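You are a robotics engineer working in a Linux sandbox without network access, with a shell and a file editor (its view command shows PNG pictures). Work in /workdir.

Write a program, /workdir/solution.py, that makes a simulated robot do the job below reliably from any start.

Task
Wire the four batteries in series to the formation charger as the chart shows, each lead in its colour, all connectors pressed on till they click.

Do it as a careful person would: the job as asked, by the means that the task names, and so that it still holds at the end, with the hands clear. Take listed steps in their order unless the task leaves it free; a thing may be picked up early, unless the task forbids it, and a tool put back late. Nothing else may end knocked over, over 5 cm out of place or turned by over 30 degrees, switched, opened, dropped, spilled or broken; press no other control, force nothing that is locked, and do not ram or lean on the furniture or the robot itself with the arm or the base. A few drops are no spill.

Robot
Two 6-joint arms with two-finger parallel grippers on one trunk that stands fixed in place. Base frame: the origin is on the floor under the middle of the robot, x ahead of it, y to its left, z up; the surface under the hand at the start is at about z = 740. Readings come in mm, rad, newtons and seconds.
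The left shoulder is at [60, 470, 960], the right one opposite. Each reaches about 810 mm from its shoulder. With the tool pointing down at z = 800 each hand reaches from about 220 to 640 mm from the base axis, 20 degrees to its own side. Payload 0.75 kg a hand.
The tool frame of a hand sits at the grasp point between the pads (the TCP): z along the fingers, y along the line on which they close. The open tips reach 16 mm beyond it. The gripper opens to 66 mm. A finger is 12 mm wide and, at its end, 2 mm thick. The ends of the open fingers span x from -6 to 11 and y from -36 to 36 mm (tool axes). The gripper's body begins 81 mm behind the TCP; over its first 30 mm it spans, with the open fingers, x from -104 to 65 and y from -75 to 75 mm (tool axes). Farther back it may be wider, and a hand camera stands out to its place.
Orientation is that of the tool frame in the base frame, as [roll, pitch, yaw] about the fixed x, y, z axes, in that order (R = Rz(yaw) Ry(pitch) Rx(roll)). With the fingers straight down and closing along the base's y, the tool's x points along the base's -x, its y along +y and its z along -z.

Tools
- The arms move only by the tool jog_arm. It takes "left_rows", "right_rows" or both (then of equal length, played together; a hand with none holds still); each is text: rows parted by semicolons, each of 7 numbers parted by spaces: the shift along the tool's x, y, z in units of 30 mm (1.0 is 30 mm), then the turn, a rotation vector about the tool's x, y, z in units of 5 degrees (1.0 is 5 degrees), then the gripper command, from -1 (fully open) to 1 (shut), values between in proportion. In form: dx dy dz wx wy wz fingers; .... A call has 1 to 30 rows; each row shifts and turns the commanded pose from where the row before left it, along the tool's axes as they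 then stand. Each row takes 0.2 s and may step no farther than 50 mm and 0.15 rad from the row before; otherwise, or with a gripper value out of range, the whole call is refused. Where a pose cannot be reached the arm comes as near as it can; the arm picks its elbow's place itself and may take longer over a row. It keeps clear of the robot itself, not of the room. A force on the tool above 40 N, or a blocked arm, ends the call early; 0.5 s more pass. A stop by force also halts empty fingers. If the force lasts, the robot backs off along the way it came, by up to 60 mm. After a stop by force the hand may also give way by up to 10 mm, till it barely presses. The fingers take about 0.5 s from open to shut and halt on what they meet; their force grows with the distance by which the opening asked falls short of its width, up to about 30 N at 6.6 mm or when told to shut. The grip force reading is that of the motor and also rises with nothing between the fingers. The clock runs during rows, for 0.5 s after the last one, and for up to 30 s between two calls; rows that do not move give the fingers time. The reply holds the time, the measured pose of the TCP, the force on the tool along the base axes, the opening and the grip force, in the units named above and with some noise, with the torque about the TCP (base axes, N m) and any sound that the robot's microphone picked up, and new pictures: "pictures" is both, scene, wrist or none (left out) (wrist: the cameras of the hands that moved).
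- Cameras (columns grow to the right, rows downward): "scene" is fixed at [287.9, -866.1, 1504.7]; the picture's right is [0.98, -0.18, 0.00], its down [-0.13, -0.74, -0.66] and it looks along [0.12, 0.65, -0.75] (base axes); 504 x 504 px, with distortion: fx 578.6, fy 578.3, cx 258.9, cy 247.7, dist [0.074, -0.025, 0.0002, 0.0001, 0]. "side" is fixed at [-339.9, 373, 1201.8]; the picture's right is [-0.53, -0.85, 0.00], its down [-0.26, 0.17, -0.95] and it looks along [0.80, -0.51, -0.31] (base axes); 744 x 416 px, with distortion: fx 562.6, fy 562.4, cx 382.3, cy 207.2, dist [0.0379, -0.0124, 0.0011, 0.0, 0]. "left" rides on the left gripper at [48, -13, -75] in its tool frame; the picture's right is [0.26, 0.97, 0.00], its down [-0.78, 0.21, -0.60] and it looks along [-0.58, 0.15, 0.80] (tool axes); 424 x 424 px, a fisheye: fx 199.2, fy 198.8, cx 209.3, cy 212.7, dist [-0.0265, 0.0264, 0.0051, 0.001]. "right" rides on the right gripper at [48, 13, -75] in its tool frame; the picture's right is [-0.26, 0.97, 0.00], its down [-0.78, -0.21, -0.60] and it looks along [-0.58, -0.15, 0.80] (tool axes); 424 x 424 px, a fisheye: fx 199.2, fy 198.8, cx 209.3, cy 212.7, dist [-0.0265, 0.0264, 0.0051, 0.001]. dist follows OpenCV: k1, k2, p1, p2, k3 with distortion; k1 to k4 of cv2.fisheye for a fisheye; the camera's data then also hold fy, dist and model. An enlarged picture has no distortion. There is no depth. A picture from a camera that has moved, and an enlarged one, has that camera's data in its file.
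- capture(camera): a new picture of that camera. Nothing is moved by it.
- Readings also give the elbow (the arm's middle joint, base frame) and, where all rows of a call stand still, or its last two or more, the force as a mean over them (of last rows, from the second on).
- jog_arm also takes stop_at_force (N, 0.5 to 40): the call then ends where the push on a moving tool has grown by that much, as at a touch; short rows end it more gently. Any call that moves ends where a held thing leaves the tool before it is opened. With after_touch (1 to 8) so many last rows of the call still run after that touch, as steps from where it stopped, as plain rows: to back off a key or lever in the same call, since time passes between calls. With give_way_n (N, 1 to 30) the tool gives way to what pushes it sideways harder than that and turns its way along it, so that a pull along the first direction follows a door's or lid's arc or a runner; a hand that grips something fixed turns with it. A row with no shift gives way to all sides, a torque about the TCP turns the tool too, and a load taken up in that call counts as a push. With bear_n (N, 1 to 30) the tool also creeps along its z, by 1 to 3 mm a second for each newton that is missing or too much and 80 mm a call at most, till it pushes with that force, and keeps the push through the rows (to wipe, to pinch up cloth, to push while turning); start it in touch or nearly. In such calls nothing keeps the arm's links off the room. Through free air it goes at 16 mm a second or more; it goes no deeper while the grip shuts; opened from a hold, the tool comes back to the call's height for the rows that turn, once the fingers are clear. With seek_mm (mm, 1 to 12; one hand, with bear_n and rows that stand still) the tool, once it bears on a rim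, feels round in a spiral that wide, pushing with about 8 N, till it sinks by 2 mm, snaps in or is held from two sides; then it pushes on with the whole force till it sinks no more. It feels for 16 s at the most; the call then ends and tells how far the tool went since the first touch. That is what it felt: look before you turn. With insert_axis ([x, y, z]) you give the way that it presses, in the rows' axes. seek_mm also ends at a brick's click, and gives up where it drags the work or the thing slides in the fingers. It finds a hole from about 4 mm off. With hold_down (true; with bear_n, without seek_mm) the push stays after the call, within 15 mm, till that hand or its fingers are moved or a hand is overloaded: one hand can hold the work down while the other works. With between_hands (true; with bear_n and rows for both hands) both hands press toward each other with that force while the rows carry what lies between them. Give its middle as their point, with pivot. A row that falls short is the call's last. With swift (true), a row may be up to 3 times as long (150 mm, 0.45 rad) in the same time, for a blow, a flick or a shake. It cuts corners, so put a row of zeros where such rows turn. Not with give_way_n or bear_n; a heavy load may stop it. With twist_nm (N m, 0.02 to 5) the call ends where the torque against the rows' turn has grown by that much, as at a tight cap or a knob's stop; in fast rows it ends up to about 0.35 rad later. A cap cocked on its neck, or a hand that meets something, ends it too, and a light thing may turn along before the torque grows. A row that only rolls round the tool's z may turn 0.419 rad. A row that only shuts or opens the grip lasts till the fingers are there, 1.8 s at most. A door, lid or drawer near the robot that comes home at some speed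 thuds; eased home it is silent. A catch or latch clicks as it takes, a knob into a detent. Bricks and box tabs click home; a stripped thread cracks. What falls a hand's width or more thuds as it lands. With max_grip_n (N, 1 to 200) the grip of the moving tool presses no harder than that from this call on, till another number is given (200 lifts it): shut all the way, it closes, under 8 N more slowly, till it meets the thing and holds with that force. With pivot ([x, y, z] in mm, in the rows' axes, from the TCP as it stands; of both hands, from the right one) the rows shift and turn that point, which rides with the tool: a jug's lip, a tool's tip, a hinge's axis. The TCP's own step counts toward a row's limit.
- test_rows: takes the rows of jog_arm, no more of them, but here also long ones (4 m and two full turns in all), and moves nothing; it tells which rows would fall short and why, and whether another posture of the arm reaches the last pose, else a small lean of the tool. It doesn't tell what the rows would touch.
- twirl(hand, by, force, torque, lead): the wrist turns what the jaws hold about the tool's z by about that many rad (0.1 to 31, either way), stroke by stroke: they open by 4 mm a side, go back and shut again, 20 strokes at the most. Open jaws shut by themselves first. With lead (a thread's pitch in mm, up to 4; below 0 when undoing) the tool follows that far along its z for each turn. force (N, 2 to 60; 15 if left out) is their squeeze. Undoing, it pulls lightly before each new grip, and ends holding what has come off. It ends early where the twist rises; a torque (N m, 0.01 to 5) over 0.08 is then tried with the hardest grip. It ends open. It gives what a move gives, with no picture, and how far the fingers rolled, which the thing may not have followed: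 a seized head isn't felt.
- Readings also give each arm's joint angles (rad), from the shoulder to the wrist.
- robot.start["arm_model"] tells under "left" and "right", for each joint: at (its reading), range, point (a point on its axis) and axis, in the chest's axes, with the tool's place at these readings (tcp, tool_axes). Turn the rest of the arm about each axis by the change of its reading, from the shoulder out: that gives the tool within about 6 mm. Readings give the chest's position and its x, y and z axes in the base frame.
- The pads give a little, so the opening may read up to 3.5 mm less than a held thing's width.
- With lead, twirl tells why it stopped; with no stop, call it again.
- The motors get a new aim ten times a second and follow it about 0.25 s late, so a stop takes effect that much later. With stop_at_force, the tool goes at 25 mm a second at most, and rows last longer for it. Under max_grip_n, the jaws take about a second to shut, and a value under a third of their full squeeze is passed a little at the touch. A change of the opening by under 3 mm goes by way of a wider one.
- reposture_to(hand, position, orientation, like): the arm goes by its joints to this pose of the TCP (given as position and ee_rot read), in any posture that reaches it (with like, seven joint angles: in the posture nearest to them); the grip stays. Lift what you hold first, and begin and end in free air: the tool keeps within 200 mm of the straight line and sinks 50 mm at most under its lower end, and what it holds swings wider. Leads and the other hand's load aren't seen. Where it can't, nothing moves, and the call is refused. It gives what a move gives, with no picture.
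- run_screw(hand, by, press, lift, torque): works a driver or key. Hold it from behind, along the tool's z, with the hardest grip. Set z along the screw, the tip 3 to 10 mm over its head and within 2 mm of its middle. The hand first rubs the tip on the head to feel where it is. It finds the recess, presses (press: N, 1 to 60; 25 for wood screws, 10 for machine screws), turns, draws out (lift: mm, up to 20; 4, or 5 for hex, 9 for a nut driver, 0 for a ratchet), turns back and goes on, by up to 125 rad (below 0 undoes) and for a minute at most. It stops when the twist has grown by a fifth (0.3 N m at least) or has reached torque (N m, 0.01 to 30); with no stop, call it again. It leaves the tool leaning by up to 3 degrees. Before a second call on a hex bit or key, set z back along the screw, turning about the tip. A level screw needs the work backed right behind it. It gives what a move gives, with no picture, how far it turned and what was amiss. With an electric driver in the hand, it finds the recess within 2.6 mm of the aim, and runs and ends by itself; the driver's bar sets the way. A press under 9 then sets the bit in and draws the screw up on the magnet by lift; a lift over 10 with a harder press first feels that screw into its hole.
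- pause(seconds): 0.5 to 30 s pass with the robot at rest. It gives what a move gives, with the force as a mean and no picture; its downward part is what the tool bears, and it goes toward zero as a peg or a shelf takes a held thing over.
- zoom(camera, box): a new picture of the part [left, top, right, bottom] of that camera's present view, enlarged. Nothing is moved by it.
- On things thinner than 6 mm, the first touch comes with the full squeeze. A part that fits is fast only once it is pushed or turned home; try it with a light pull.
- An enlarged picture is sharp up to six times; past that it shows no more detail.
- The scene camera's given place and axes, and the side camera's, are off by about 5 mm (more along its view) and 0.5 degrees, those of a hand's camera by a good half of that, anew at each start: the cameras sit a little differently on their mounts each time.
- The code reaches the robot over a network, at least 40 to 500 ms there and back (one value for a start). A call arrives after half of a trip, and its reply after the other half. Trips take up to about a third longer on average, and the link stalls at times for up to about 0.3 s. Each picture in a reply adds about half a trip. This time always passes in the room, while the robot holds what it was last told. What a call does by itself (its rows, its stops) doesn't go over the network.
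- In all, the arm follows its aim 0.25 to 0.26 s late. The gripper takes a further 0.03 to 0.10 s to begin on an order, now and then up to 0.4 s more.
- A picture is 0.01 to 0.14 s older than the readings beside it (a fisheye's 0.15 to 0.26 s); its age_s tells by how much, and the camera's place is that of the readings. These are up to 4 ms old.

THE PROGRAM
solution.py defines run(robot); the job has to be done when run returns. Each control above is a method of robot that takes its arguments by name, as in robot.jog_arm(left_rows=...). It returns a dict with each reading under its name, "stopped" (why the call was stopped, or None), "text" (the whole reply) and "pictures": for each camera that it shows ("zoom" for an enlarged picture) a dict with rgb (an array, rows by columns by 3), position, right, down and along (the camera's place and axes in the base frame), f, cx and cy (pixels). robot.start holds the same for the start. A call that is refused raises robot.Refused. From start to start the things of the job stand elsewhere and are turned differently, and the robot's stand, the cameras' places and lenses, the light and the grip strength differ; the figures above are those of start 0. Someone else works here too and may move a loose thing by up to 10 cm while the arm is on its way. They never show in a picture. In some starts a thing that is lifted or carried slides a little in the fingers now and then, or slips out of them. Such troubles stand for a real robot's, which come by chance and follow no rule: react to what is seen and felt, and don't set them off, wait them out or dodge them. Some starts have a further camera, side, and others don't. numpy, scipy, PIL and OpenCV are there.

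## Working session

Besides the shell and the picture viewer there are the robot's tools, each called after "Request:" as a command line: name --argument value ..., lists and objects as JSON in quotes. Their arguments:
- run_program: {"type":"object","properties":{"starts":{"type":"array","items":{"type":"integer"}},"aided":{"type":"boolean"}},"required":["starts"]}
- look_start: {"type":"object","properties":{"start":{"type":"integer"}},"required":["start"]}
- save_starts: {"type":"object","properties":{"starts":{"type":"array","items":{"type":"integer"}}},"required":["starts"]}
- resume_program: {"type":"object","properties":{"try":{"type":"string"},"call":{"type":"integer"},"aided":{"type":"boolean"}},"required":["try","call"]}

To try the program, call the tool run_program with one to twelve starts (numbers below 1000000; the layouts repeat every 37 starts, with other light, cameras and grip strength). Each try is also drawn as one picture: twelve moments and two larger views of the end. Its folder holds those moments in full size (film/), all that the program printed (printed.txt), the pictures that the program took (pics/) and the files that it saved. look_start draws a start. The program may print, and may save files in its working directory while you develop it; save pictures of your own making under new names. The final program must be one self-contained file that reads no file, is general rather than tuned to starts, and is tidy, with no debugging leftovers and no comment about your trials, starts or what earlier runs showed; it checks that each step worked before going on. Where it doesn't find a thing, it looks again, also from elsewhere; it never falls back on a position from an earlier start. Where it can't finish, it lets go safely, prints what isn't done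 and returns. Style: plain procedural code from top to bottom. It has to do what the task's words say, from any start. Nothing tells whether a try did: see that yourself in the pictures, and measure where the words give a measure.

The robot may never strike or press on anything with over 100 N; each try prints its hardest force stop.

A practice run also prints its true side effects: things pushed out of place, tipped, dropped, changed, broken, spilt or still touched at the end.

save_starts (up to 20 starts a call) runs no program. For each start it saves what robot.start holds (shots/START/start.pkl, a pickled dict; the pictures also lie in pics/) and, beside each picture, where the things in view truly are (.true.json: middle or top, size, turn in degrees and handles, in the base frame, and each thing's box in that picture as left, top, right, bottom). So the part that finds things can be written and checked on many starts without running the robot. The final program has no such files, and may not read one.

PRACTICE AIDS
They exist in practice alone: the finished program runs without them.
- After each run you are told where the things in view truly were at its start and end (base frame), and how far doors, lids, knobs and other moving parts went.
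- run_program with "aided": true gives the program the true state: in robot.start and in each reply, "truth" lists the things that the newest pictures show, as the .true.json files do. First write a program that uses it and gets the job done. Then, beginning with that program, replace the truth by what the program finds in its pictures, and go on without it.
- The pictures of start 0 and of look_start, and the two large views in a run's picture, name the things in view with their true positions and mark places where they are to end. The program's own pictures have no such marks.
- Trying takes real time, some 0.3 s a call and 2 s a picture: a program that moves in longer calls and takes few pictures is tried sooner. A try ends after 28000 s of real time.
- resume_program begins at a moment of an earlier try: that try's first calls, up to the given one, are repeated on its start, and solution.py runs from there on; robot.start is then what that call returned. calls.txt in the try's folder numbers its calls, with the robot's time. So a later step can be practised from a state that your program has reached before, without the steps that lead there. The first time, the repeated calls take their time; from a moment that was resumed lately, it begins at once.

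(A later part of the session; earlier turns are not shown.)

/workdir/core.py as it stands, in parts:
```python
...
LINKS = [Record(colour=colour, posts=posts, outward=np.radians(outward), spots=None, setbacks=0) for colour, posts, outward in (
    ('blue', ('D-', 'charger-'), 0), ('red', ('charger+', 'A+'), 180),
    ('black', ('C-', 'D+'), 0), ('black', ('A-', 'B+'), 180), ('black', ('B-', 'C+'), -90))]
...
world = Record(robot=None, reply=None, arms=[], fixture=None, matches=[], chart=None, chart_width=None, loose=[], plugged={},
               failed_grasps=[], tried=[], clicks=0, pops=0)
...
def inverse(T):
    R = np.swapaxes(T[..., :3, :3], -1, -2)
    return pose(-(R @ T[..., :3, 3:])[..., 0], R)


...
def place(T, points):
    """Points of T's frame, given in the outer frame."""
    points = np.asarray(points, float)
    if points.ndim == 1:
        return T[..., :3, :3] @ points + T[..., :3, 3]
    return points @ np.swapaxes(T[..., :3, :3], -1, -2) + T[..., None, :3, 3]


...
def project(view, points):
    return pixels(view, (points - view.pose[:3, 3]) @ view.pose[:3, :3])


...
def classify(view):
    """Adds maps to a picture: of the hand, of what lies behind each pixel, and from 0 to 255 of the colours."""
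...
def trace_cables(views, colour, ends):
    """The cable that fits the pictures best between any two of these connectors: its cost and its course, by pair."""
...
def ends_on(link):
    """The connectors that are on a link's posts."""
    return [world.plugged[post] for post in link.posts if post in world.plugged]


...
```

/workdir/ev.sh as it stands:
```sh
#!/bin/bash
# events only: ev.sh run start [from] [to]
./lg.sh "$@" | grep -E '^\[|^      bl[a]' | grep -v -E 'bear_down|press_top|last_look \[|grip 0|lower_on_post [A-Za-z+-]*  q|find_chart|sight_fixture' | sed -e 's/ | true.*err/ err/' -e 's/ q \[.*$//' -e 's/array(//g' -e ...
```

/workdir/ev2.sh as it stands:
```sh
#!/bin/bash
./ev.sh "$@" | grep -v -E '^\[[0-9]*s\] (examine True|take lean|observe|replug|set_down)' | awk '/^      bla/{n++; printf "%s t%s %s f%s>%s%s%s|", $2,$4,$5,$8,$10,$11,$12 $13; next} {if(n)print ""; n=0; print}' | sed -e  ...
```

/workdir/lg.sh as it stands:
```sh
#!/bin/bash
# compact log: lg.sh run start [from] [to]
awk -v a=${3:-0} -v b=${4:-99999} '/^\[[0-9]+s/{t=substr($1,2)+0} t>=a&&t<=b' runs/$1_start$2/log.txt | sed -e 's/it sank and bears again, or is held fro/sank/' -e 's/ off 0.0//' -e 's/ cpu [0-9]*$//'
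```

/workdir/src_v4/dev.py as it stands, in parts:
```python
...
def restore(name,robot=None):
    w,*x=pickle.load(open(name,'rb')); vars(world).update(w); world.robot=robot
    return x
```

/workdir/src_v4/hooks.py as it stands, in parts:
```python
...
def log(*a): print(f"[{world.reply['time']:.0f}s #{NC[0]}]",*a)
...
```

```bash
cd /workdir && cat vis.py | head -60; cat r12.py; ls runs/026_start41/pics | wc -l; sed -n 1,5p runs/026_start41/calls.txt; python3 - <<'EOF'
import pickle,sys
exec(open('vis.py').read())
import cv2
ims=[]
for n in ('0273','0318','0371'):
    V,t=restore(f'runs/026_start41/{n}_find_black.pkl')
    print(n,len(V),[(x['name'],list(x['centre']), {k:v for k,v in x.items() if k not in('name','centre')}) for x in t][:1])
    for v in V[:3]: ims.append(cv2.resize(v.rgb[40:330,60:360],(520,503)))
cv2.imwrite('view/a.png',np.vstack([np.hstack(ims[i:i+3]) for i in (0,3,6)])[...,::-1])
EOF
```

```text
exec(open('/workdir/core.py').read()); exec(open('/workdir/src/dev.py').read())
from mont import mont
import glob
def draw(view,poses,cols=((0,255,0),(255,255,0),(255,0,255)),gain=1.0):
    im=np.clip(255*(view.rgb/255.)**(1/gain),0,255).astype(np.uint8).copy(); a=np.linspace(0,2*np.pi,25)
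    for T,c in zip(poses,list(cols)*9):
        if T is None: continue
        for z,r in((0,11),(0,6),(33,11)):
            cv2.polylines(im,[project(view,place(T,np.column_stack([r*np.cos(a),r*np.sin(a),z+0*a]))).round().astype(np.int32)],False,c,1)
        cv2.polylines(im,[project(view,place(T,[(11,0,20),(21,0,20)])).round().astype(np.int32)],False,c,2)
    return im
exec(open('vis.py').read()); 
f=sorted(glob.glob('runs/025_start53/*find_black*'))[-1]; V,T=restore(f); print(f)
for v in V: v.arm=[a for a in world.arms if a.name==v.arm.name][0]; classify(v)
pair_up(V,'black')
link=LINKS[2]; L=world.loose; world.loose=[]; link.spots={p:laying_spots(link,p) for p in link.posts}; world.loose=L
loc=lambda p:place(inverse(world.fixture),p)
for c in L:
    o=best_option(link,[c]); print(loc(c.middle).round(),o and (round(o.cost,2),round(o.rest,2),o.arm.name,o.post,o.direct))
# reach of the post checks
for fx in ((425,-200),(525,0),(525,-150),(425,0)):
    world.fixture=pose((*fx,0)); world.chart=world.fixture@pose((200,50,0)); world.loose=[]; world.plugged={p:1 for p in POSTS}
    for D in((190,230),(150,175)):
        out=[]
        for p,xy in POSTS.items():
            t=place(world.fixture,(*xy,POST_TOP)); b=[(a,*best_vantage(a,t,D,lambda s:s[:,2])) for a in world.arms]; a,q,c=min(b,key=lambda x:x[2])
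            out.append('--' if q is None else f"{unit(t-place(forward(a,q),a.mount[:3,3]))[2]:.2f}")
        print(fx,D,out)
508
1 0.9 s reposture_to
2 3.8 s jog_arm
3 4.6 s reposture_to
4 6.9 s jog_arm
5 10.4 s jog_arm
0273 6 [('red connector', [464.0, 74.0, 848.0], {'size': [22.0, 22.0, 33.0], 'yaw': 76.0, 'tilt': 4, 'foot_top_z': [830.0, 865.0]})]
0318 6 [('red connector', [464.0, 74.0, 848.0], {'size': [22.0, 22.0, 33.0], 'yaw': 76.0, 'tilt': 4, 'foot_top_z': [830.0, 865.0]})]
0371 10 [('red connector', [464.0, 74.0, 848.0], {'size': [22.0, 22.0, 33.0], 'yaw': 76.0, 'tilt': 4, 'foot_top_z': [830.0, 865.0]})]
```

View /workdir/view/a.png

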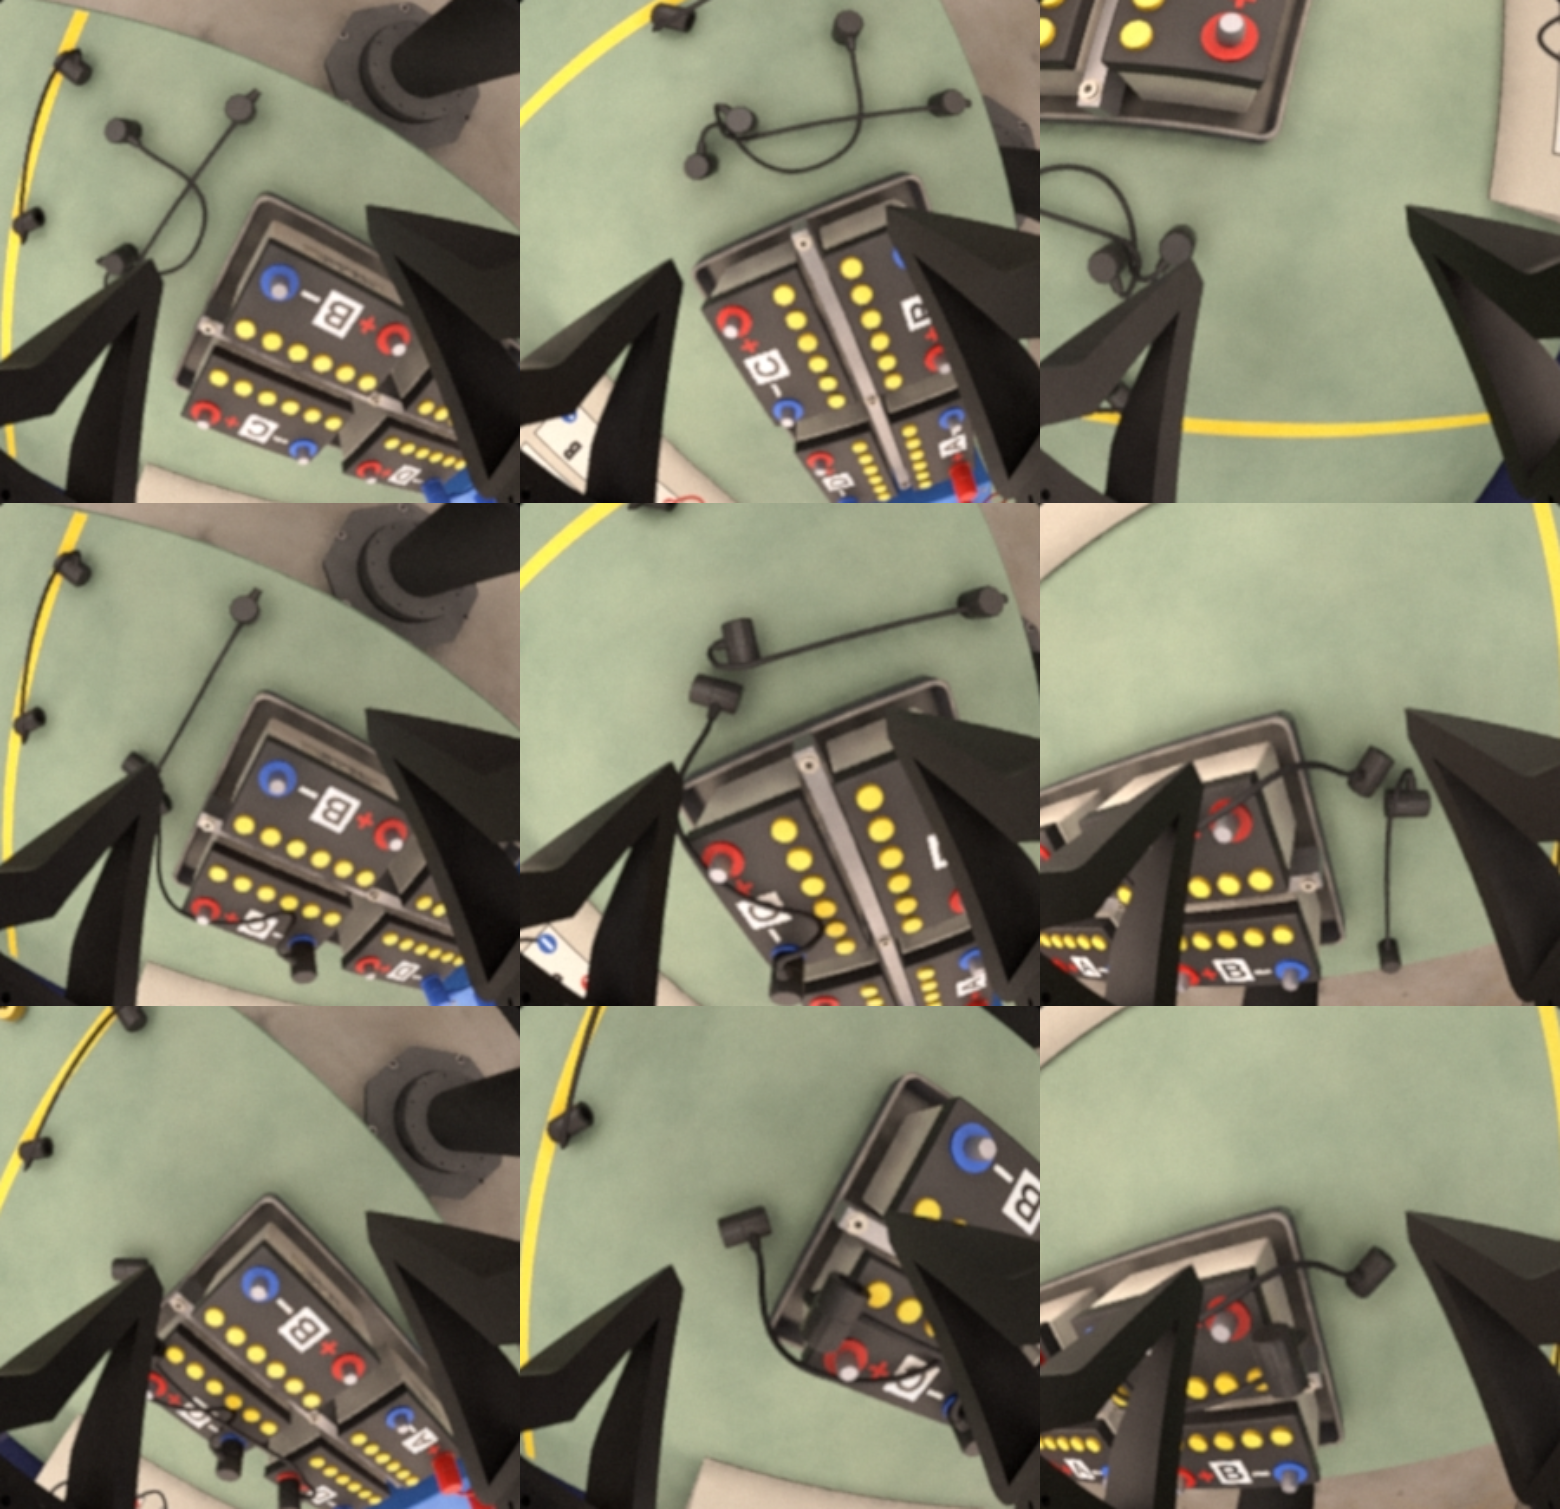

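```bash
cd /workdir && cat > s1.py <<'EOF'
exec(open('vis.py').read()); import sys
f=sys.argv[1]; V,T=restore(f); col=f.split('_')[-1][:-4]
for v in V: v.arm=[a for a in world.arms if a.name==v.arm.name][0]; classify(v)
loc=lambda p:place(inverse(world.fixture),p)
loose=[c for c in world.loose if c.colour==col]
ends=loose+[ends_on(l)[0] for l in LINKS if l.colour==col and len(ends_on(l))==1]
cab=trace_cables(V,col,ends)
for i,e in enumerate(ends): print(i,loc(e.middle).round())
print({k:round(float(v[0]),1) for k,v in cab.items()})
show=[tuple(map(int,s)) for s in sys.argv[2].split(',')]
ims=[]
for v in V[:6]:
    im=cv2.resize(v.rgb,None,fx=3,fy=3,interpolation=cv2.INTER_CUBIC)
    for k,c in zip(show,((255,0,0),(0,0,255),(255,255,0),(255,0,255))):
        for p in project(v,cab[k][1]): cv2.circle(im,tuple((p*3+1).round().astype(int)),2,c,-1)
    m=np.clip(project(v,place(world.fixture,(0,-190,760)))*3,300,972).astype(int)
    ims.append(im[m[1]-300:m[1]+300,m[0]-300:m[0]+300])
cv2.imwrite('view/a.png',np.vstack([np.hstack(ims[i:i+3]) for i in (0,3)])[...,::-1])
for k in show: print(k,loc(cab[k][1])[::2].round().tolist())
EOF
python3 s1.py runs/026_start41/0318_find_black.pkl 15,35,12,23
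```

```text
0 [-137. -360.  748.]
1 [  11. -225.  750.]
2 [-151. -196.  755.]
3 [  42. -203.  750.]
4 [  18. -361.  749.]
5 [ 62. -36. 846.]
{(0, 1): 27.6, (0, 2): 50.6, (0, 3): 33.1, (0, 4): 2.2, (0, 5): 75.8, (1, 2): 2.1, (1, 3): 27.5, (1, 4): 47.3, (1, 5): 28.6, (2, 3): 2.0, (2, 4): 30.8, (2, 5): 41.5, (3, 4): 53.8, (3, 5): 60.2, (4, 5): 79.3}
(1, 5) [[28.0, -231.0, 750.0], [31.0, -216.0, 757.0], [37.0, -203.0, 763.0], [45.0, -190.0, 769.0], [57.0, -182.0, 778.0], [67.0, -174.0, 788.0], [71.0, -169.0, 803.0], [70.0, -162.0, 818.0], [67.0, -155.0, 831.0], [57.0, -150.0, 843.0], [45.0, -150.0, 854.0], [34.0, -151.0, 866.0], [26.0, -145.0, 878.0], [16.0, -137.0, 889.0]]
(3, 5) [[78.0, -27.0, 850.0], [68.0, -35.0, 860.0], [58.0, -43.0, 871.0], [48.0, -51.0, 879.0], [36.0, -60.0, 887.0], [24.0, -67.0, 896.0], [13.0, -73.0, 905.0], [1.0, -80.0, 915.0], [-11.0, -85.0, 924.0], [-23.0, -89.0, 934.0], [-35.0, -94.0, 945.0], [-45.0, -103.0, 954.0], [-54.0, -116.0, 957.0], [-61.0, -131.0, 959.0]]
(1, 2) [[-169.0, -194.0, 758.0], [-153.0, -195.0, 754.0], [-137.0, -195.0, 752.0], [-121.0, -196.0, 750.0], [-104.0, -198.0, 751.0], [-88.0, -199.0, 753.0], [-72.0, -201.0, 754.0], [-56.0, -203.0, 756.0], [-40.0, -204.0, 757.0], [-24.0, -205.0, 758.0], [-7.0, -206.0, 757.0], [8.0, -210.0, 753.0], [21.0, -218.0, 748.0], [31.0, -230.0, 743.0]]
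(2, 3) [[46.0, -195.0, 766.0], [34.0, -204.0, 760.0], [19.0, -209.0, 756.0], [3.0, -209.0, 755.0], [-13.0, -207.0, 755.0], [-29.0, -205.0, 755.0], [-46.0, -203.0, 755.0], [-62.0, -201.0, 755.0], [-78.0, -200.0, 755.0], [-94.0, -200.0, 754.0], [-111.0, -199.0, 755.0], [-127.0, -198.0, 756.0], [-143.0, -197.0, 757.0], [-159.0, -196.0, 759.0]]
```

```bash
cd /workdir && for s in 70 38; do echo == $s; ./ev2.sh 026 $s 100 | grep -v '^(' | grep -v -E 'lay True|opt [0-3]\.[0-9]*\+[0-9.]* [a-z]* \[[-0-9. ]* [A-Za-z+-]* lean [-0-9]* s [0-9.]* around [-0-9]*  a' | cut -c1-140; done; echo == 53;  ./ev2.sh 026 53 100 | grep -v -E 'lay True' | cut -c1-170 | awk 'NR>22' | head -50
```

```text
== 70
[332s] plug charger- CLICKED 
[414s] take FAILED 
[525s] plug D- CLICKED 
[570s] resume lead [ -6. -10.   4. -66. -24.  60
[675s] resume lead [  2. -23.  59.   1. -33.   2
[675s] plug charger+ UNCLICKED 
[732s] lower_on_post charger+ FAILED
[736s] look_in_hand lean -1 s 11.2 off 0.1 around -165 mouth moved [0. 0. 0 now (-172,239,833) tilt 2 @131 boot@95/-2 err [-3.5  8.8 -5.4] 
[764s] lower_on_post charger+ FAILED
[768s] look_in_hand lean -1 s 11.2 off 0.1 around -165 mouth moved [0. 0. 0 now (-174,276,840) tilt 2 @144 boot@97/-1 err [-3.6  7.9 -4.9] 
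[802s] lower_on_post charger+ FAILED
[806s] look_in_hand lean -1 s 11.2 off 0.1 around -165 mouth moved [0. 0. 0 now (-171,277,838) tilt 3 @120 boot@96/-2 err [-4.6  9.5 -4.9] 
[837s] lower_on_post charger+ FAILED
[837s] resting_poses (-123,405,758) tilt 1 @-150 boot@15/1 
[856s] plug charger+ OFF
[915s] !! jog_arm stopped in row 6 (left hand): the held thing left the tool None
[923s] lift FAILED 
[1044s] plug charger+ CLICKED 
[1080s] opt 2.89+0.00 left [-142.  366 A+ lean -80 s 5.5 around 82 MOVE a[-62. 220
[1112s] resting_poses (-103,375,753) tilt 90 @45 boot@-45/-8 
[1222s] plug A+ CLICKED 
[1356s] plug C- CLICKED 
[1462s] plug D+ CLICKED 
[1585s] plug B+ CLICKED 
[1660s] take FAILED 
[1805s] plug A- CLICKED 
[1876s] take FAILED 
[2000s] plug B- CLICKED 
[2017s] opt 2.67+0.00 right [ -86. -247 C+ lean 112 s 11.0 around 142 MOVE a[ -62. -124
[2054s] opt 3.96+0.00 right [ -88. -249 C+ lean -112 s 5.5 around 165 MOVE a[ -62. -124
[2091s] resting_poses (-93,-255,753) tilt 92 @-60 boot@-143/75 
[2100s] END 9 clicked;
== 38
[283s] plug charger- CLICKED 
[380s] plug D- CLICKED 
[439s] opt 4.57+1.66 left [ 83. 306 charger+ lean -80 s 30.2 around 128  a[-103.  385
[469s] !! jog_arm stopped in row 6 (left hand): the held thing left the tool None
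[471s] carry FAILED w 0.0 
[471s] lay False from [ 76. 333 to [-103.  385 
[474s] plug charger+ OFF 
[541s] opt 3.37+4.77 left [ 72. 334 charger+ lean -125 s 5.5 around -128 MOVE a[-23. 385
[571s] resting_poses (57,435,754) tilt 95 @120 boot@-154/37 
[580s] resume lead [-101.   18.   52.  -46.   -5.  -34
[584s] resume lead [-100.   47.   25.  -31.    0.  -10
[584s] !! jog_arm stopped in row 18 (left hand): the force on the tool passed its limit at 41 N (the readings are from after the stop) None
[644s] opt 3.65+1.46 left [ 52. 334 charger+ lean -125 s 8.0 around -120 MOVE a[-23. 385
[686s] opt 3.72+1.46 left [ 52. 334 charger+ lean -125 s 8.0 around -120 MOVE a[-23. 385
[715s] resting_poses (107,415,754) tilt 95 @105 boot@-168/30 
[887s] plug charger+ CLICKED 
[902s] opt 3.50+0.00 left [-48. 371 A+ lean 90 s 5.5 around -67 MOVE a[-62. 220
[920s] opt 3.62+0.00 left [-47. 371 A+ lean 112 s 8.0 around -60 MOVE a[-62. 220
[946s] resting_poses (-123,365,753) tilt 92 @45 boot@-44/30 
[1024s] take FAILED 
[1073s] last_look gone 
[1078s] take FAILED 
[1093s] opt 5.68+0.00 left [-128.  357 A+ lean 90 s 5.5 around 53 MOVE a[-62. 220
[1119s] opt 5.91+0.00 left [-128.  358 A+ lean -125 s 8.0 around -135 MOVE a[-62. 220
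[1140s] resume lead [  0.   3.  -9. -68.  -6.  70
[1151s] resting_poses (-133,355,754) tilt 95 @-135 boot@-50/45 
[1185s] !! jog_arm None pop
[1232s] plug charger+ CLICKED 
[1319s] plug A+ CLICKED 
[1494s] plug C- CLICKED 
[1623s] plug D+ CLICKED 
[1782s] plug B+ CLICKED 
[1869s] plug A- CLICKED 
[1972s] plug B- CLICKED 
[2055s] lower_on_post C+ FAILED
[2057s] look_in_hand lean 34 s 29.9 off 0.6 around -113 mouth moved [7.3 0.  6.4] now (47,-193,880) tilt 25 @119 boot@-99/20 err [-3.9  2.7 
[2079s] lower_on_post C+ FAILED
[2081s] look_in_hand lean 9 s 30.7 off 0.1 around -101 mouth moved [11.5  0.   5.1] now (106,-124,883) tilt 34 @-172 boot@-105/-14 err [0.4 
[2100s] END 9 clicked;
== 53
[655s] opt 3.19+2.39 right [146. -49 C- lean 12 s 30.2 around 158  a[ 127. -215 
[687s] opt 5.17+2.39 right [148. -48 C- lean -24 s 30.2 around 38  a[ 127. -215
[715s] take FAILED 
(-143,-328,754) t0 @12 f0.22>63,-285),42,|(119,-434,754) t1 @-118 f0.26>95,-399),42,|(62,-284,753) t1 @-169 f0.28>-143,-329),42,|(143,-43,755) t2 @-120 f0.32>135,37),55,|
[733s] opt 0.26+9.89 right [-143. -329 C- lean 12 s 11.0 around -15  a[  57. -215
[761s] opt 0.33+9.90 right [-144. -329 C- lean 12 s 14.0 around -15  a[  57. -215 
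[834s] plug C- CLICKED 
(135,35,753) t1 @145 f0.28>144,-44),15,|(35,-240,749) t90 @-160 f0.30>62,-36),15,|(119,-434,753) t1 @77 f0.32>95,-399),115,|(144,-43,755) t1 @-130 f0.37>136,35),15,|(95,-
[884s] opt 2.33+0.00 right [  36. -241 D+ lean 44 s 30.2 around 53  a[ 62. -36 
[922s] opt 3.02+0.00 right [  36. -241 D+ lean -51 s 30.2 around -135  a[ 62. -36
[1002s] plug D+ CLICKED 
(119,-434,754) t2 @-170 f0.26>95,-399),129,|(95,-399,754) t5 @101 f0.35>119,-435),129,|(135,35,752) t1 @113 f0.35>145,-43),129,|(145,-43,754) t1 @-104 f0.35>136,35),129,|
[1051s] opt 0.11+1.17 right [ 119. -435 B+ lean 0 s 11.0 around -165  a[-123. -215
[1088s] opt 0.18+1.17 right [ 119. -435 B+ lean 0 s 11.0 around -158  a[-123. -215 
[1165s] plug B+ CLICKED 
(-155,-224,749) t90 @68 f0.19>-62,-36),46,|(143,-43,757) t1 @-176 f0.32>132,33),46,|(132,32,757) t6 @143 f0.33>143,-44),46,|
[1181s] opt 3.66+0.00 right [-155. -224 A- lean 90 s 5.5 around 68 MOVE a[-62. -36
[1210s] opt 3.71+0.00 right [-155. -224 A- lean -100 s 5.5 around -112 MOVE a[-62. -36
[1239s] resting_poses (-133,-195,753) tilt 90 @-45 boot@45/22 
(135,35,753) t1 @-168 f0.23>145,-44),52,|(145,-44,754) t2 @-73 f0.27>136,35),52,|(-116,-179,750) t90 @-1 f0.32>-62,-36),52,|
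[1298s] opt 3.88+0.00 right [-116. -179 A- lean 90 s 5.5 around -83 MOVE a[-62. -36
[1333s] opt 4.57+0.00 right [-117. -180 A- lean 90 s 8.0 around 15 MOVE a[-62. -36
[1363s] resting_poses (-133,-195,753) tilt 90 @-60 boot@30/75 
(-130,-195,750) t89 @-6 f0.25>-62,-36),28,|(143,-43,756) t5 @-113 f0.33>133,37),28,|(132,37,752) t84 @-108 f0.37>144,-44),28,|
[1394s] opt 1.20+0.00 right [-130. -195 A- lean -70 s 11.0 around -165  a[-62. -36 
[1417s] opt 3.39+0.00 right [-131. -195 A- lean -63 s 30.2 around -158  a[-62. -36 
[1442s] resume lead [  6.  43.  23. -33.   6.  69
[1447s] take FAILED 
(135,34,751) t3 @130 f0.24>145,-44),5,|(-127,-192,749) t90 @-3 f0.26>-62,-36),5,|(144,-43,754) t1 @-146 f0.32>135,34),5,|
[1498s] opt 3.51+0.00 right [-128. -192 A- lean -80 s 30.2 around -142  a[-62. -36 
[1531s] opt 3.38+0.00 right [-128. -191 A- lean -70 s 5.5 around -165  a[-62. -36 
[1600s] plug A- CLICKED 
(135,34,752) t1 @142 f0.20>145,-44),99,|(145,-44,754) t1 @-99 f0.29>136,35),99,|
[1648s] opt NONE of 2
(143,-44,757) t5 @-115 f0.35>134,37),99,|(134,36,751) t10 @-93 f0.36>143,-45),99,|
[1679s] opt 4.37+1.04 right [143. -45 B- lean -24 s 30.2 around 15  a[ -13. -285 
[1703s] opt NONE of 1 
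(142,-43,756) t3 @-140 f0.29>135,33),99,|(134,33,756) t67 @83 f0.49>143,-44),99,|
[1730s] opt NONE of 2 
[1748s] resume lead [ -4. -29.  60.  -9. -35.  -8
(135,34,752) t3 @114 f0.23>145,-44),99,|(144,-43,754) t0 @161 f0.28>136,35),99,|
[1784s] opt NONE of 2 
(143,-44,756) t4 @-110 f0.35>134,37),99,|(134,37,750) t10 @-87 f0.35>144,-44),99,|
[1814s] opt 3.67+1.84 right [144. -44 B- lean -24 s 30.2 around 15  a[ -13. -285 
[1839s] opt NONE of 1 
(143,-43,757) t4 @-133 f0.33>133,37),99,|(133,37,749) t6 @-93 f0.39>143,-43),99,|
[1864s] opt NONE of 2 
(135,34,752) t3 @121 f0.23>145,-44),99,|(144,-44,754) t0 @170 f0.31>136,35),99,|
[1918s] opt NONE of 2 
(143,-44,757) t5 @-118 f0.34>134,36),99,|(134,36,751) t12 @-100 f0.37>143,-44),99,|
```

```bash
cd /workdir && for s in 37 38 40 41 42 48 51 53 56 64 67 70; do ./lg.sh 026 $s | grep -v '^  ' | grep -B4 -E 'take FAILED|lift FAILED' | grep -E 'best_option|last_look|grip|FAILED' | sed -e 's/best_option//' -e 's/anchor.*//' | tr '\n' ' ' | sed -e 's/FAILED/FAILED\n/g' | sed "s/^/$s: /"; echo; done | grep FAILED | cut -c1-220
```

```text
38: [984s #415]  2.88+0.00 left [-120.  366.] A+ lean 70 s 8.0 around -15   [1002s #421]  2.28+0.00 left [-120.  366.] A+ lean -63 s 30.2 around 172   [1012s #425] last_look [-1.6 -1.   0. ]  [1024s #434] take FAILED
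38:   [1039s #444]  2.14+0.00 left [-97. 348.] A+ lean -70 s 11.0 around 180   [1060s #451]  3.10+0.00 left [-98. 348.] A+ lean -70 s 30.2 around 180   [1073s #455] last_look gone  [1078s #458] take FAILED
40: [1131s #520]  NONE of 0  [1131s #520]  0.24+3.99 right [ 62. -36.] C- lean 24 s 11.0 around -15   [1177s #531] take FAILED
40:   [1221s #555]  2.38+0.00 right [  39. -210.] D+ lean 57 s 5.5 around -98   [1245s #561]  2.87+0.00 right [  39. -210.] D+ lean 44 s 30.2 around -105   [1252s #565] last_look [-0.6  0.  -0.2]  [1266s #575] take FAILE
40:   [1929s #881]  2.02+0.00 right [ -96. -306.] C+ lean 44 s 30.2 around 30   [1941s #886] last_look [-1.5 -1.2  0.4]  [1956s #893] grip 0 -> 2.6  [1961s #896] take FAILED
42: [188s #79]  0.80+2.14 left [128. 312.] charger+ lean 24 s 14.0 around 23   [208s #85]  2.97+2.14 left [127. 312.] charger+ lean 24 s 14.0 around 23   [223s #90] last_look [ 0.3  0.1 -0.5]  [237s #99] take FAILED
42:   [661s #292]  2.71+0.00 left [ 28. 405.] D- lean 51 s 30.2 around -105   [674s #297] last_look [-0.2 -0.3  0.2]  [685s #305] grip 0 -> 20.5  [692s #309] lift FAILED
42:   [1212s #520] last_look [0.1 0.2 0.2]  [1224s #529] grip 0 -> 20.5  [1232s #533] lift FAILED
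48: [600s #277]  0.38+2.12 right [  56. -227.] C- lean -12 s 11.0 around 158   [630s #283]  0.39+2.12 right [  55. -227.] C- lean -12 s 11.0 around 158   [638s #287] last_look [-0.2 -0.  -0.7]  [651s #296] take FAILED
51: [608s #269]  3.60+0.00 left [-125.  342.] A+ lean -51 s 30.2 around 68   [618s #273] last_look [-0.2  0.3 -0.4]  [632s #283] grip 0 -> 0.0  [637s #286] take FAILED
51:   [993s #423]  6.03+0.00 right [ 160. -191.] D+ lean 90 s 5.5 around -22 MOVE  [1010s #428] last_look [-0.3  1.   0.8]  [1022s #437] grip 0 -> 2.7  [1028s #440] take FAILED
51:   [1144s #489]  6.83+0.00 right [ 133. -196.] D+ lean -80 s 30.2 around 135 MOVE  [1183s #495]  7.46+0.00 right [ 134. -197.] D+ lean 90 s 5.5 around -38 MOVE  [1199s #499] last_look gone  [1205s #502] take FAILED
51:   [1324s #559]  2.87+0.00 right [  19. -236.] D+ lean -70 s 30.2 around -150   [1356s #566]  3.13+0.00 right [  19. -236.] D+ lean -63 s 30.2 around -173   [1369s #570] last_look [-2.8 -0.7  0.6]  [1386s #582] take F
51:   [1891s #785]  0.20+0.00 right [62. 36.] D+ lean 24 s 11.0 around -15   [1917s #799] take FAILED
53: [655s #307]  3.19+2.39 right [146. -49.] C- lean 12 s 30.2 around 158   [687s #313]  5.17+2.39 right [148. -48.] C- lean -24 s 30.2 around 38   [702s #317] last_look [-0.2  0.  -0.2]  [715s #326] take FAILED
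53:   [1417s #617]  3.39+0.00 right [-131. -195.] A- lean -63 s 30.2 around -158   [1432s #622] last_look [0.1 0.2 0. ]  [1447s #632] take FAILED
56: [813s #374]  1.99+0.00 right [ 134. -229.] D+ lean 44 s 30.2 around -105   [824s #378] last_look [ 0.8 -0.1 -0.4]  [839s #389] take FAILED
56:   [1326s #603]  8.01+0.00 right [-111. -167.] A- lean -112 s 5.5 around -53 MOVE  [1342s #607] last_look [-0.1 -0.6  0.3]  [1351s #613] take FAILED
56:   [1391s #631]  6.72+0.00 right [-121. -138.] A- lean -70 s 8.0 around 165   [1406s #635] last_look [ 0.9 -0.3  1. ]  [1418s #643] take FAILED
56:   [1929s #879]  2.45+0.00 right [ -66. -206.] A- lean -70 s 8.0 around -60   [1949s #885]  3.65+0.00 right [ -66. -207.] A- lean -70 s 8.0 around -60   [1949s #885] travel FAILED
56:   [1949s #885] take FAILED
64: [1009s #429]  5.36+0.00 right [ -25. -202.] D+ lean 80 s 8.0 around -98 MOVE  [1046s #435]  6.21+0.00 right [ -25. -202.] D+ lean 51 s 5.5 around -98   [1064s #440] last_look [-0.8 -0.6 -0.3]  [1080s #451] take FAILE
64:   [1412s #597]  0.48+5.80 right [ 62. -36.] C- lean -35 s 11.0 around -173   [1430s #607] take FAILED
64:   [2050s #848]  0.36+3.67 right [ 62. -36.] C- lean -35 s 11.0 around 165   [2066s #859] grip 0 -> 11.3  [2072s #862] take FAILED
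67: [187s #84]  0.39+2.08 left [128. 407.] charger- lean -24 s 11.0 around 30   [198s #88] last_look [ 0.   0.  -0.5]  [207s #94] grip 0 -> 21.2  [213s #98] lift FAILED
67:   [315s #149]  3.46+0.00 left [173. 383.] D- lean -100 s 14.0 around 180 MOVE  [334s #155]  1.65+0.00 left [168. 377.] D- lean -24 s 30.2 around 82   [343s #159] last_look gone  [348s #162] take FAILED
67:   [1399s #642]  3.81+0.00 right [ 118. -183.] D+ lean -57 s 30.2 around -158   [1414s #646] last_look [1.  1.9 1.5]  [1422s #652] grip 0 -> 0.0  [1428s #655] take FAILED
70: [350s #150]  2.19+0.00 left [-37. 373.] D- lean -51 s 30.2 around -67   [376s #157]  3.24+0.00 left [-36. 374.] D- lean -51 s 30.2 around -60   [395s #162] last_look [-0.3 -0.3 -0.3]  [414s #174] take FAILED
70:   [902s #364] last_look [0.7 0.7 0.6]  [915s #372] grip 0 -> 20.6  [923s #376] lift FAILED
70:   [1610s #652]  2.46+0.00 right [-137. -239.] A- lean 57 s 30.2 around -53   [1633s #658]  2.80+0.00 right [-137. -239.] A- lean 57 s 30.2 around -53   [1645s #662] last_look [-0.   0.5 -0.1]  [1660s #671] take FAILE
70:   [1828s #744]  0.01+0.57 right [  64. -283.] B- lean 0 s 11.0 around -173   [1850s #750]  0.16+0.57 right [  64. -282.] B- lean 12 s 11.0 around 150   [1862s #754] last_look [-0.4  0.1 -0.5]  [1876s #762] take FAILE
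```

```bash
cd /workdir && ./lg.sh 026 70 590 770 | grep -v '^      [brl][el][adu] ' | grep -v -E 'observe' | cut -c1-420; echo; ./lg.sh 026 51 1710 1900 | grep -v '^      [brl][el][adu] ' | grep -v -E 'observe|best_op' | cut -c1-420; echo; ./lg.sh 026 56 1320 1352 | cut -c1-200;  ./lg.sh 026 38 540 600 | cut -c1-200
```

```text
[593s #243] grip 0 -> 21.0 
[593s #243] take lean -25 s 9.1 off 1.6 around 180 q [ 0.97  0.73  1.58 -0.49  1.06  2.25] 
[608s #246] lay True from [ 52. 361.] to [-103.  385.] root at [-103.  382.  978.] 
[632s #252] lower_on_post charger+  q [ 0.77  0.55  1.44  0.02  0.72 -0.03] (-59.9,223.0,876.7) tilt 0 top@41 boot@135/0 | true [-59. 222. 877.] err [-0.9  1.  -0.3] tilt 1 yaw 146.0
      (1.5,0.6,854.7)(2.0,-1.1,850.2)(-0.4,-0.2,847.2) END [  2.1  -1.5 836.5]   sank[' [0.2, -1.3, -5.4]']
[639s #257] bear_down charger+  (1.5,-1.3,836.8|-0)(1.5,-1.2,837.0|1)(1.5,-1.1,836.7|5)(1.8,-1.1,836.0|10)(1.8,-1.8,837.1)
[657s #268] bear_down charger+  (-2.2,0.3,860.9|3)(-2.4,2.9,857.7|2)(-2.1,2.8,851.5|17)(-2.2,3.1,851.9)
[659s #269] press_top charger+  (0.3,1.0,903.5|-1)(-0.5,-0.4,881.0)(-0.1,-0.3,876.4)(2.4,-3.1,868.9)(-1.3,-0.5,866.9|3)(-1.5,2.0,863.8|2)(-1.2,1.9,857.5|17)(-1.2,2.1,857.9)(-1.1,1.8,900.3)
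[672s #277] bear_down charger+  (-1.4,4.6,854.0|2)(-0.5,4.4,849.6|11)(-0.5,4.6,849.8)
[675s #279] resume lead [  2. -23.  59.   1. -33.   2.] q [ 0.77  1.    0.43  0.01  1.77 -0.32] 
[675s #279] press_top charger+  (1.9,0.1,902.4|-1)(-1.6,-0.3,882.0)(-0.5,-0.9,877.2)(0.3,0.3,877.4)(-1.0,1.4,860.2)(-0.1,2.5,859.6|2)(0.8,2.3,855.2|11)(0.8,2.4,855.4)(1.6,0.9,901.3)
[675s #279] plug charger+ UNCLICKED 
[675s #279] best_option 0.16+1.47 left [-62. 220.] charger+ lean 0 s 11.0 around -165  anchor [-23. 385.] 
[696s #290] grip 0 -> 20.6 
[696s #290] take lean -1 s 11.2 off 0.1 around -165 q [0.78 0.92 0.79 0.   1.42 0.25] 
[708s #293] lay True from [-103.  385.] to [-23. 385.] root at [-22. 386. 983.] 
[732s #302] lower_on_post charger+ FAILED q [ 0.79  0.91  0.7   0.01  1.52 -0.4 ] (-62.2,219.1,877.0) tilt 0 top@-11 boot@97/0 | true [-59. 211. 882.] err [-3.2  8.1 -5. ] tilt 36 yaw 97.0
      (2.4,-2.1,854.4)(-0.3,-1.1,850.2)(-0.7,-0.3,844.2)(10.9,-9.8,846.2)(11.1,-10.0,854.3)(11.9,-10.1,862.2) END [ 11.9 -10.1 862.2]   sank[' [6.6, -7.7, -6.6]']
[736s #304] look_in_hand lean -1 s 11.2 off 0.1 around -165 mouth moved [0. 0. 0.] now (-172.5,239.8,833.6) tilt 2 top@131 boot@95/-2 | true [-169.  231.  839.] err [-3.5  8.8 -5.4] tilt 34 yaw 96.0 
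[764s #314] lower_on_post charger+ FAILED q [ 0.78  0.91  0.71  0.02  1.52 -0.42] (-60.1,221.3,875.8) tilt 1 top@28 boot@97/-0 | true [-57. 213. 881.] err [-3.1  8.3 -5.2] tilt 36 yaw 96.0
      (3.3,-2.0,855.0)(-1.4,-0.1,850.3)(-0.1,0.1,844.4)(9.1,-14.1,842.3)(8.2,-13.2,849.3)(9.2,-13.1,854.8)(8.1,-12.1,859.0) END [  8.1 -12.1 859. ]   sank[' [3.4, -11.3, -7.4]']
[768s #316] look_in_hand lean -1 s 11.2 off 0.1 around -165 mouth moved [0. 0. 0.] now (-174.6,276.9,840.1) tilt 2 top@144 boot@97/-1 | true [-171.  269.  845.] err [-3.6  7.9 -4.9] tilt 35 yaw 97.0 

[1715s #686] examine True (81.0,-216.5,750.6) tilt 92 top@-60 boot@-32/88 flaw 0.14 views 6 | true [  83. -216.  751.] err [-2.  -0.5 -0.4] tilt 90 yaw -141.0 
[1731s #691] last_look [-0.3  0.4  0.6] 
[1741s #698] grip 0 -> 21.3 
[1741s #698] take lean 51 s 13.3 off 0.6 around -0 q [ 0.07  1.11  0.9   0.62  1.52 -2.17] 
[1761s #706] lower_on_post D+  q [ 0.91  0.73  1.33 -1.11  0.77 -1.51] (63.6,35.0,880.3) tilt 1 top@-178 boot@-180/-1 | true [ 63.  36. 882.] err [ 0.6 -1.  -1.7] tilt 4 yaw -174.0
      (1.1,1.7,852.1)(0.3,-0.6,849.6)(-0.2,-0.2,845.7) END [  0.5  -0.7 834. ]   sank[' [-0.4, -1.2, -5.8]']
[1767s #711] bear_down D+  (0.3,-0.9,834.1|-1)(0.4,-0.7,834.1|5)(0.5,-0.8,832.9|11)(0.3,-0.9,832.9|7)(0.3,-1.0,832.9)
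[1788s #725] bear_down D+  (-8.1,2.3,861.5|4)(-10.9,0.9,861.5|6)(-8.9,7.3,859.4|16)(-10.8,5.8,859.0|16)(-9.7,7.3,858.6|24)(-10.5,6.5,858.2|26)(-9.3,6.3,859.4)
[1790s #726] press_top D+  (1.0,-0.5,900.7|-1)(-0.9,-0.2,877.4)(0.4,-0.3,877.7)(2.8,1.7,870.8)(-0.1,1.3,870.0|4)(-2.9,-0.2,870.0|6)(-0.9,6.2,867.9|16)(-2.8,4.8,867.5|16)(-1.7,6.2,867.1|24)(-2.5,5.5,866.7|26)(-1.3,5.3,868.0)(0.5,5.0,912.8)
[1808s #740] bear_down D+  (-7.5,1.1,860.5|5)(-8.7,-0.4,860.1|7)(-9.2,1.3,860.1|17)(-9.1,1.7,859.8|21)(-8.9,1.6,859.4|26)(-7.5,2.1,859.0|30)(-5.5,3.5,859.8)
[1810s #741] press_top D+  (0.5,1.8,898.5|2)(1.8,-0.7,886.0)(0.7,-1.7,875.9)(1.1,-0.3,872.7)(1.7,1.0,879.8)(2.2,-0.1,880.3)(2.5,2.1,868.6)(0.4,0.1,869.1|5)(-0.7,-1.4,868.7|7)(-1.1,0.3,868.6|17)(-1.0,0.7,868.3|21)(-0.9,0.6,867.8|26)(0.6,1.1,867.5|30)(2.5,2.5,868.2)(3.4,1.9,915.2)
[1810s #741] plug D+ UNCLICKED 
[1830s #751] grip 0 -> 20.9 
[1830s #751] take lean -24 s 9.6 off 1.8 around 172 q [ 0.81  0.97  0.76 -0.36  1.19  1.04] 
[1853s #758] lower_on_post D+  q [ 0.59  0.95  0.7   0.36  1.27 -1.04] (59.6,33.8,873.8) tilt 1 top@1 boot@-83/-0 | true [ 59.  36. 876.] err [ 0.6 -2.2 -2.2] tilt 2 yaw -78.0
      (2.9,-0.2,854.2)(0.7,-0.2,851.5)(-0.5,1.4,846.3) END [  0.7  -1.4 834.2]   sank[' [-0.9, -4.1, -7.0]']
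[1859s #763] bear_down D+  (0.5,-1.6,834.5|-0)(0.5,-1.6,834.4|5)(0.6,-1.5,834.2|7)(0.6,-1.5,833.0|11)(0.5,-1.5,835.3)
[1874s #773] bear_down D+  (-1.8,-6.0,857.2|0)(4.4,-8.2,846.0|7)(5.6,-9.4,844.1)
[1876s #774] press_top D+  (-0.7,2.4,901.7|-1)(1.9,1.5,885.5)(0.6,0.9,878.0)(2.7,-0.3,871.9)(-1.7,-2.8,863.8|0)(4.6,-5.0,852.6|7)(5.7,-6.1,850.7)(5.3,-6.7,888.4)
[1889s #784] bear_down D+  (0.6,-2.8,856.5|2)(0.9,-6.1,850.1|4)(1.9,-5.5,856.5)
[1891s #785] press_top D+  (-3.0,4.6,903.6|0)(-0.6,0.4,881.6)(1.0,1.3,882.0)(0.1,0.1,872.6)(0.6,-0.7,875.9)(1.2,0.6,876.1)(-0.1,1.8,866.7)(0.6,0.3,863.1|2)(1.0,-3.0,856.7|4)(1.9,-2.4,863.1)(1.8,-1.9,902.7)
[1891s #785] plug D+ UNCLICKED 
[1891s #785] replug done D+ 

[1326s #603] examine True (-110.5,-167.3,751.0) tilt 93 top@-42 boot@50/-33 flaw 0.19 views 3 | true [-110. -167.  751.] err [-0.5 -0.3 -0. ] tilt 90 yaw -132.0 
[1326s #603] best_option 8.01+0.00 right [-111. -167.] A- lean -112 s 5.5 around -53 MOVE anchor [-62. -36.]
[1342s #607] last_look [-0.1 -0.6  0.3] 
[1345s #610] !! jog_arm stopped in row 3 (right hand): the force on the tool passed its limit at 44 N (the readings are from after the stop); the commanded pose is now the measured one None
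[1351s #613] take FAILED 
[541s #242] examine True (72.5,334.2,796.5) tilt 111 top@-127 boot@-145/68 flaw 0.09 views 3 | true [ 72. 333. 796.] err [0.5 1.2 0.5] tilt 112 yaw -145.0 
[541s #242] best_option 3.37+4.77 left [ 72. 334.] charger+ lean -125 s 5.5 around -128 MOVE anchor [-23. 385.]
[562s #246] last_look [ 0.  -0.3 -0.3] 
[569s #251] grip 0 -> 21.0 
[569s #251] take lean -125 s 5.2 off 0.3 around -128 q [-0.06  0.65  1.84  1.42  0.86  2.37] 
[571s #252] resting_poses (57.0,435.0,754.4) tilt 95 top@120 boot@-154/37 
[580s #254] resume lead [-101.   18.   52.  -46.   -5.  -34.] q [ 0.34  0.89  1.09 -0.32  1.45  2.5 ] 
[584s #256] resume lead [-100.   47.   25.  -31.    0.  -10.] q [ 0.34  0.89  1.1  -0.32  1.43  2.49] 
[584s #257] !! jog_arm stopped in row 18 (left hand): the force on the tool passed its limit at 41 N (the readings are from after the stop); the commanded pose is now the measured one None
[593s #260] set_down done
```

```bash
cd /workdir && cat > s2.py <<'EOF'
import re,glob,sys,collections
C=collections.Counter()
for f in sorted(glob.glob(f'runs/{sys.argv[1]}_start*/log.txt')):
    L=open(f).read().split('\n'); g=''; bd=None; seek=None; pt=0
    for i,l in enumerate(L):
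        m=re.search(r'(take|look_in_hand|pivot) lean (\S+) s (\S+)',l)
        if m: g=f'{m[2]:>4}/{m[3]:>4}'
        if 'lower_on_post' in l:
            seek=L[i+1]; bd=None; pt=0
            if 'FAILED' in l: C['lowerfail']+=1
        if 'bear_down' in l and bd is None: bd=l
        if 'press_top' in l: pt+=1
        m=re.search(r'plug (\S+) (\w+)',l)
        if m and m[2]!='OFF' and 'replug' not in l:
            how='seek' if 'CLICK' in seek else 'bear' if '*' in (bd or '') else f'press{pt}' if m[2]=='CLICKED' else 'NO'
            C[how]+=1
            if how not in('seek',) and len(sys.argv)>2:
                z=re.search(r'END \[.*?([\d.]+) *\]',seek)[1]
                print(f[9:-8].replace('start',''),m[1][-3:],g,how,z,' '.join(f'{a[2:]}|{b}{c}' for a,b,c in re.findall(r',([\d.]+)\|(-?\d+)(\*?)',bd or '')))
print(C)
EOF
python3 s2.py 026 v | sort -k4,4 -k3,3 | awk '{$1=$1};1' | column -c 200
```

```text
bash: column: command not found
```

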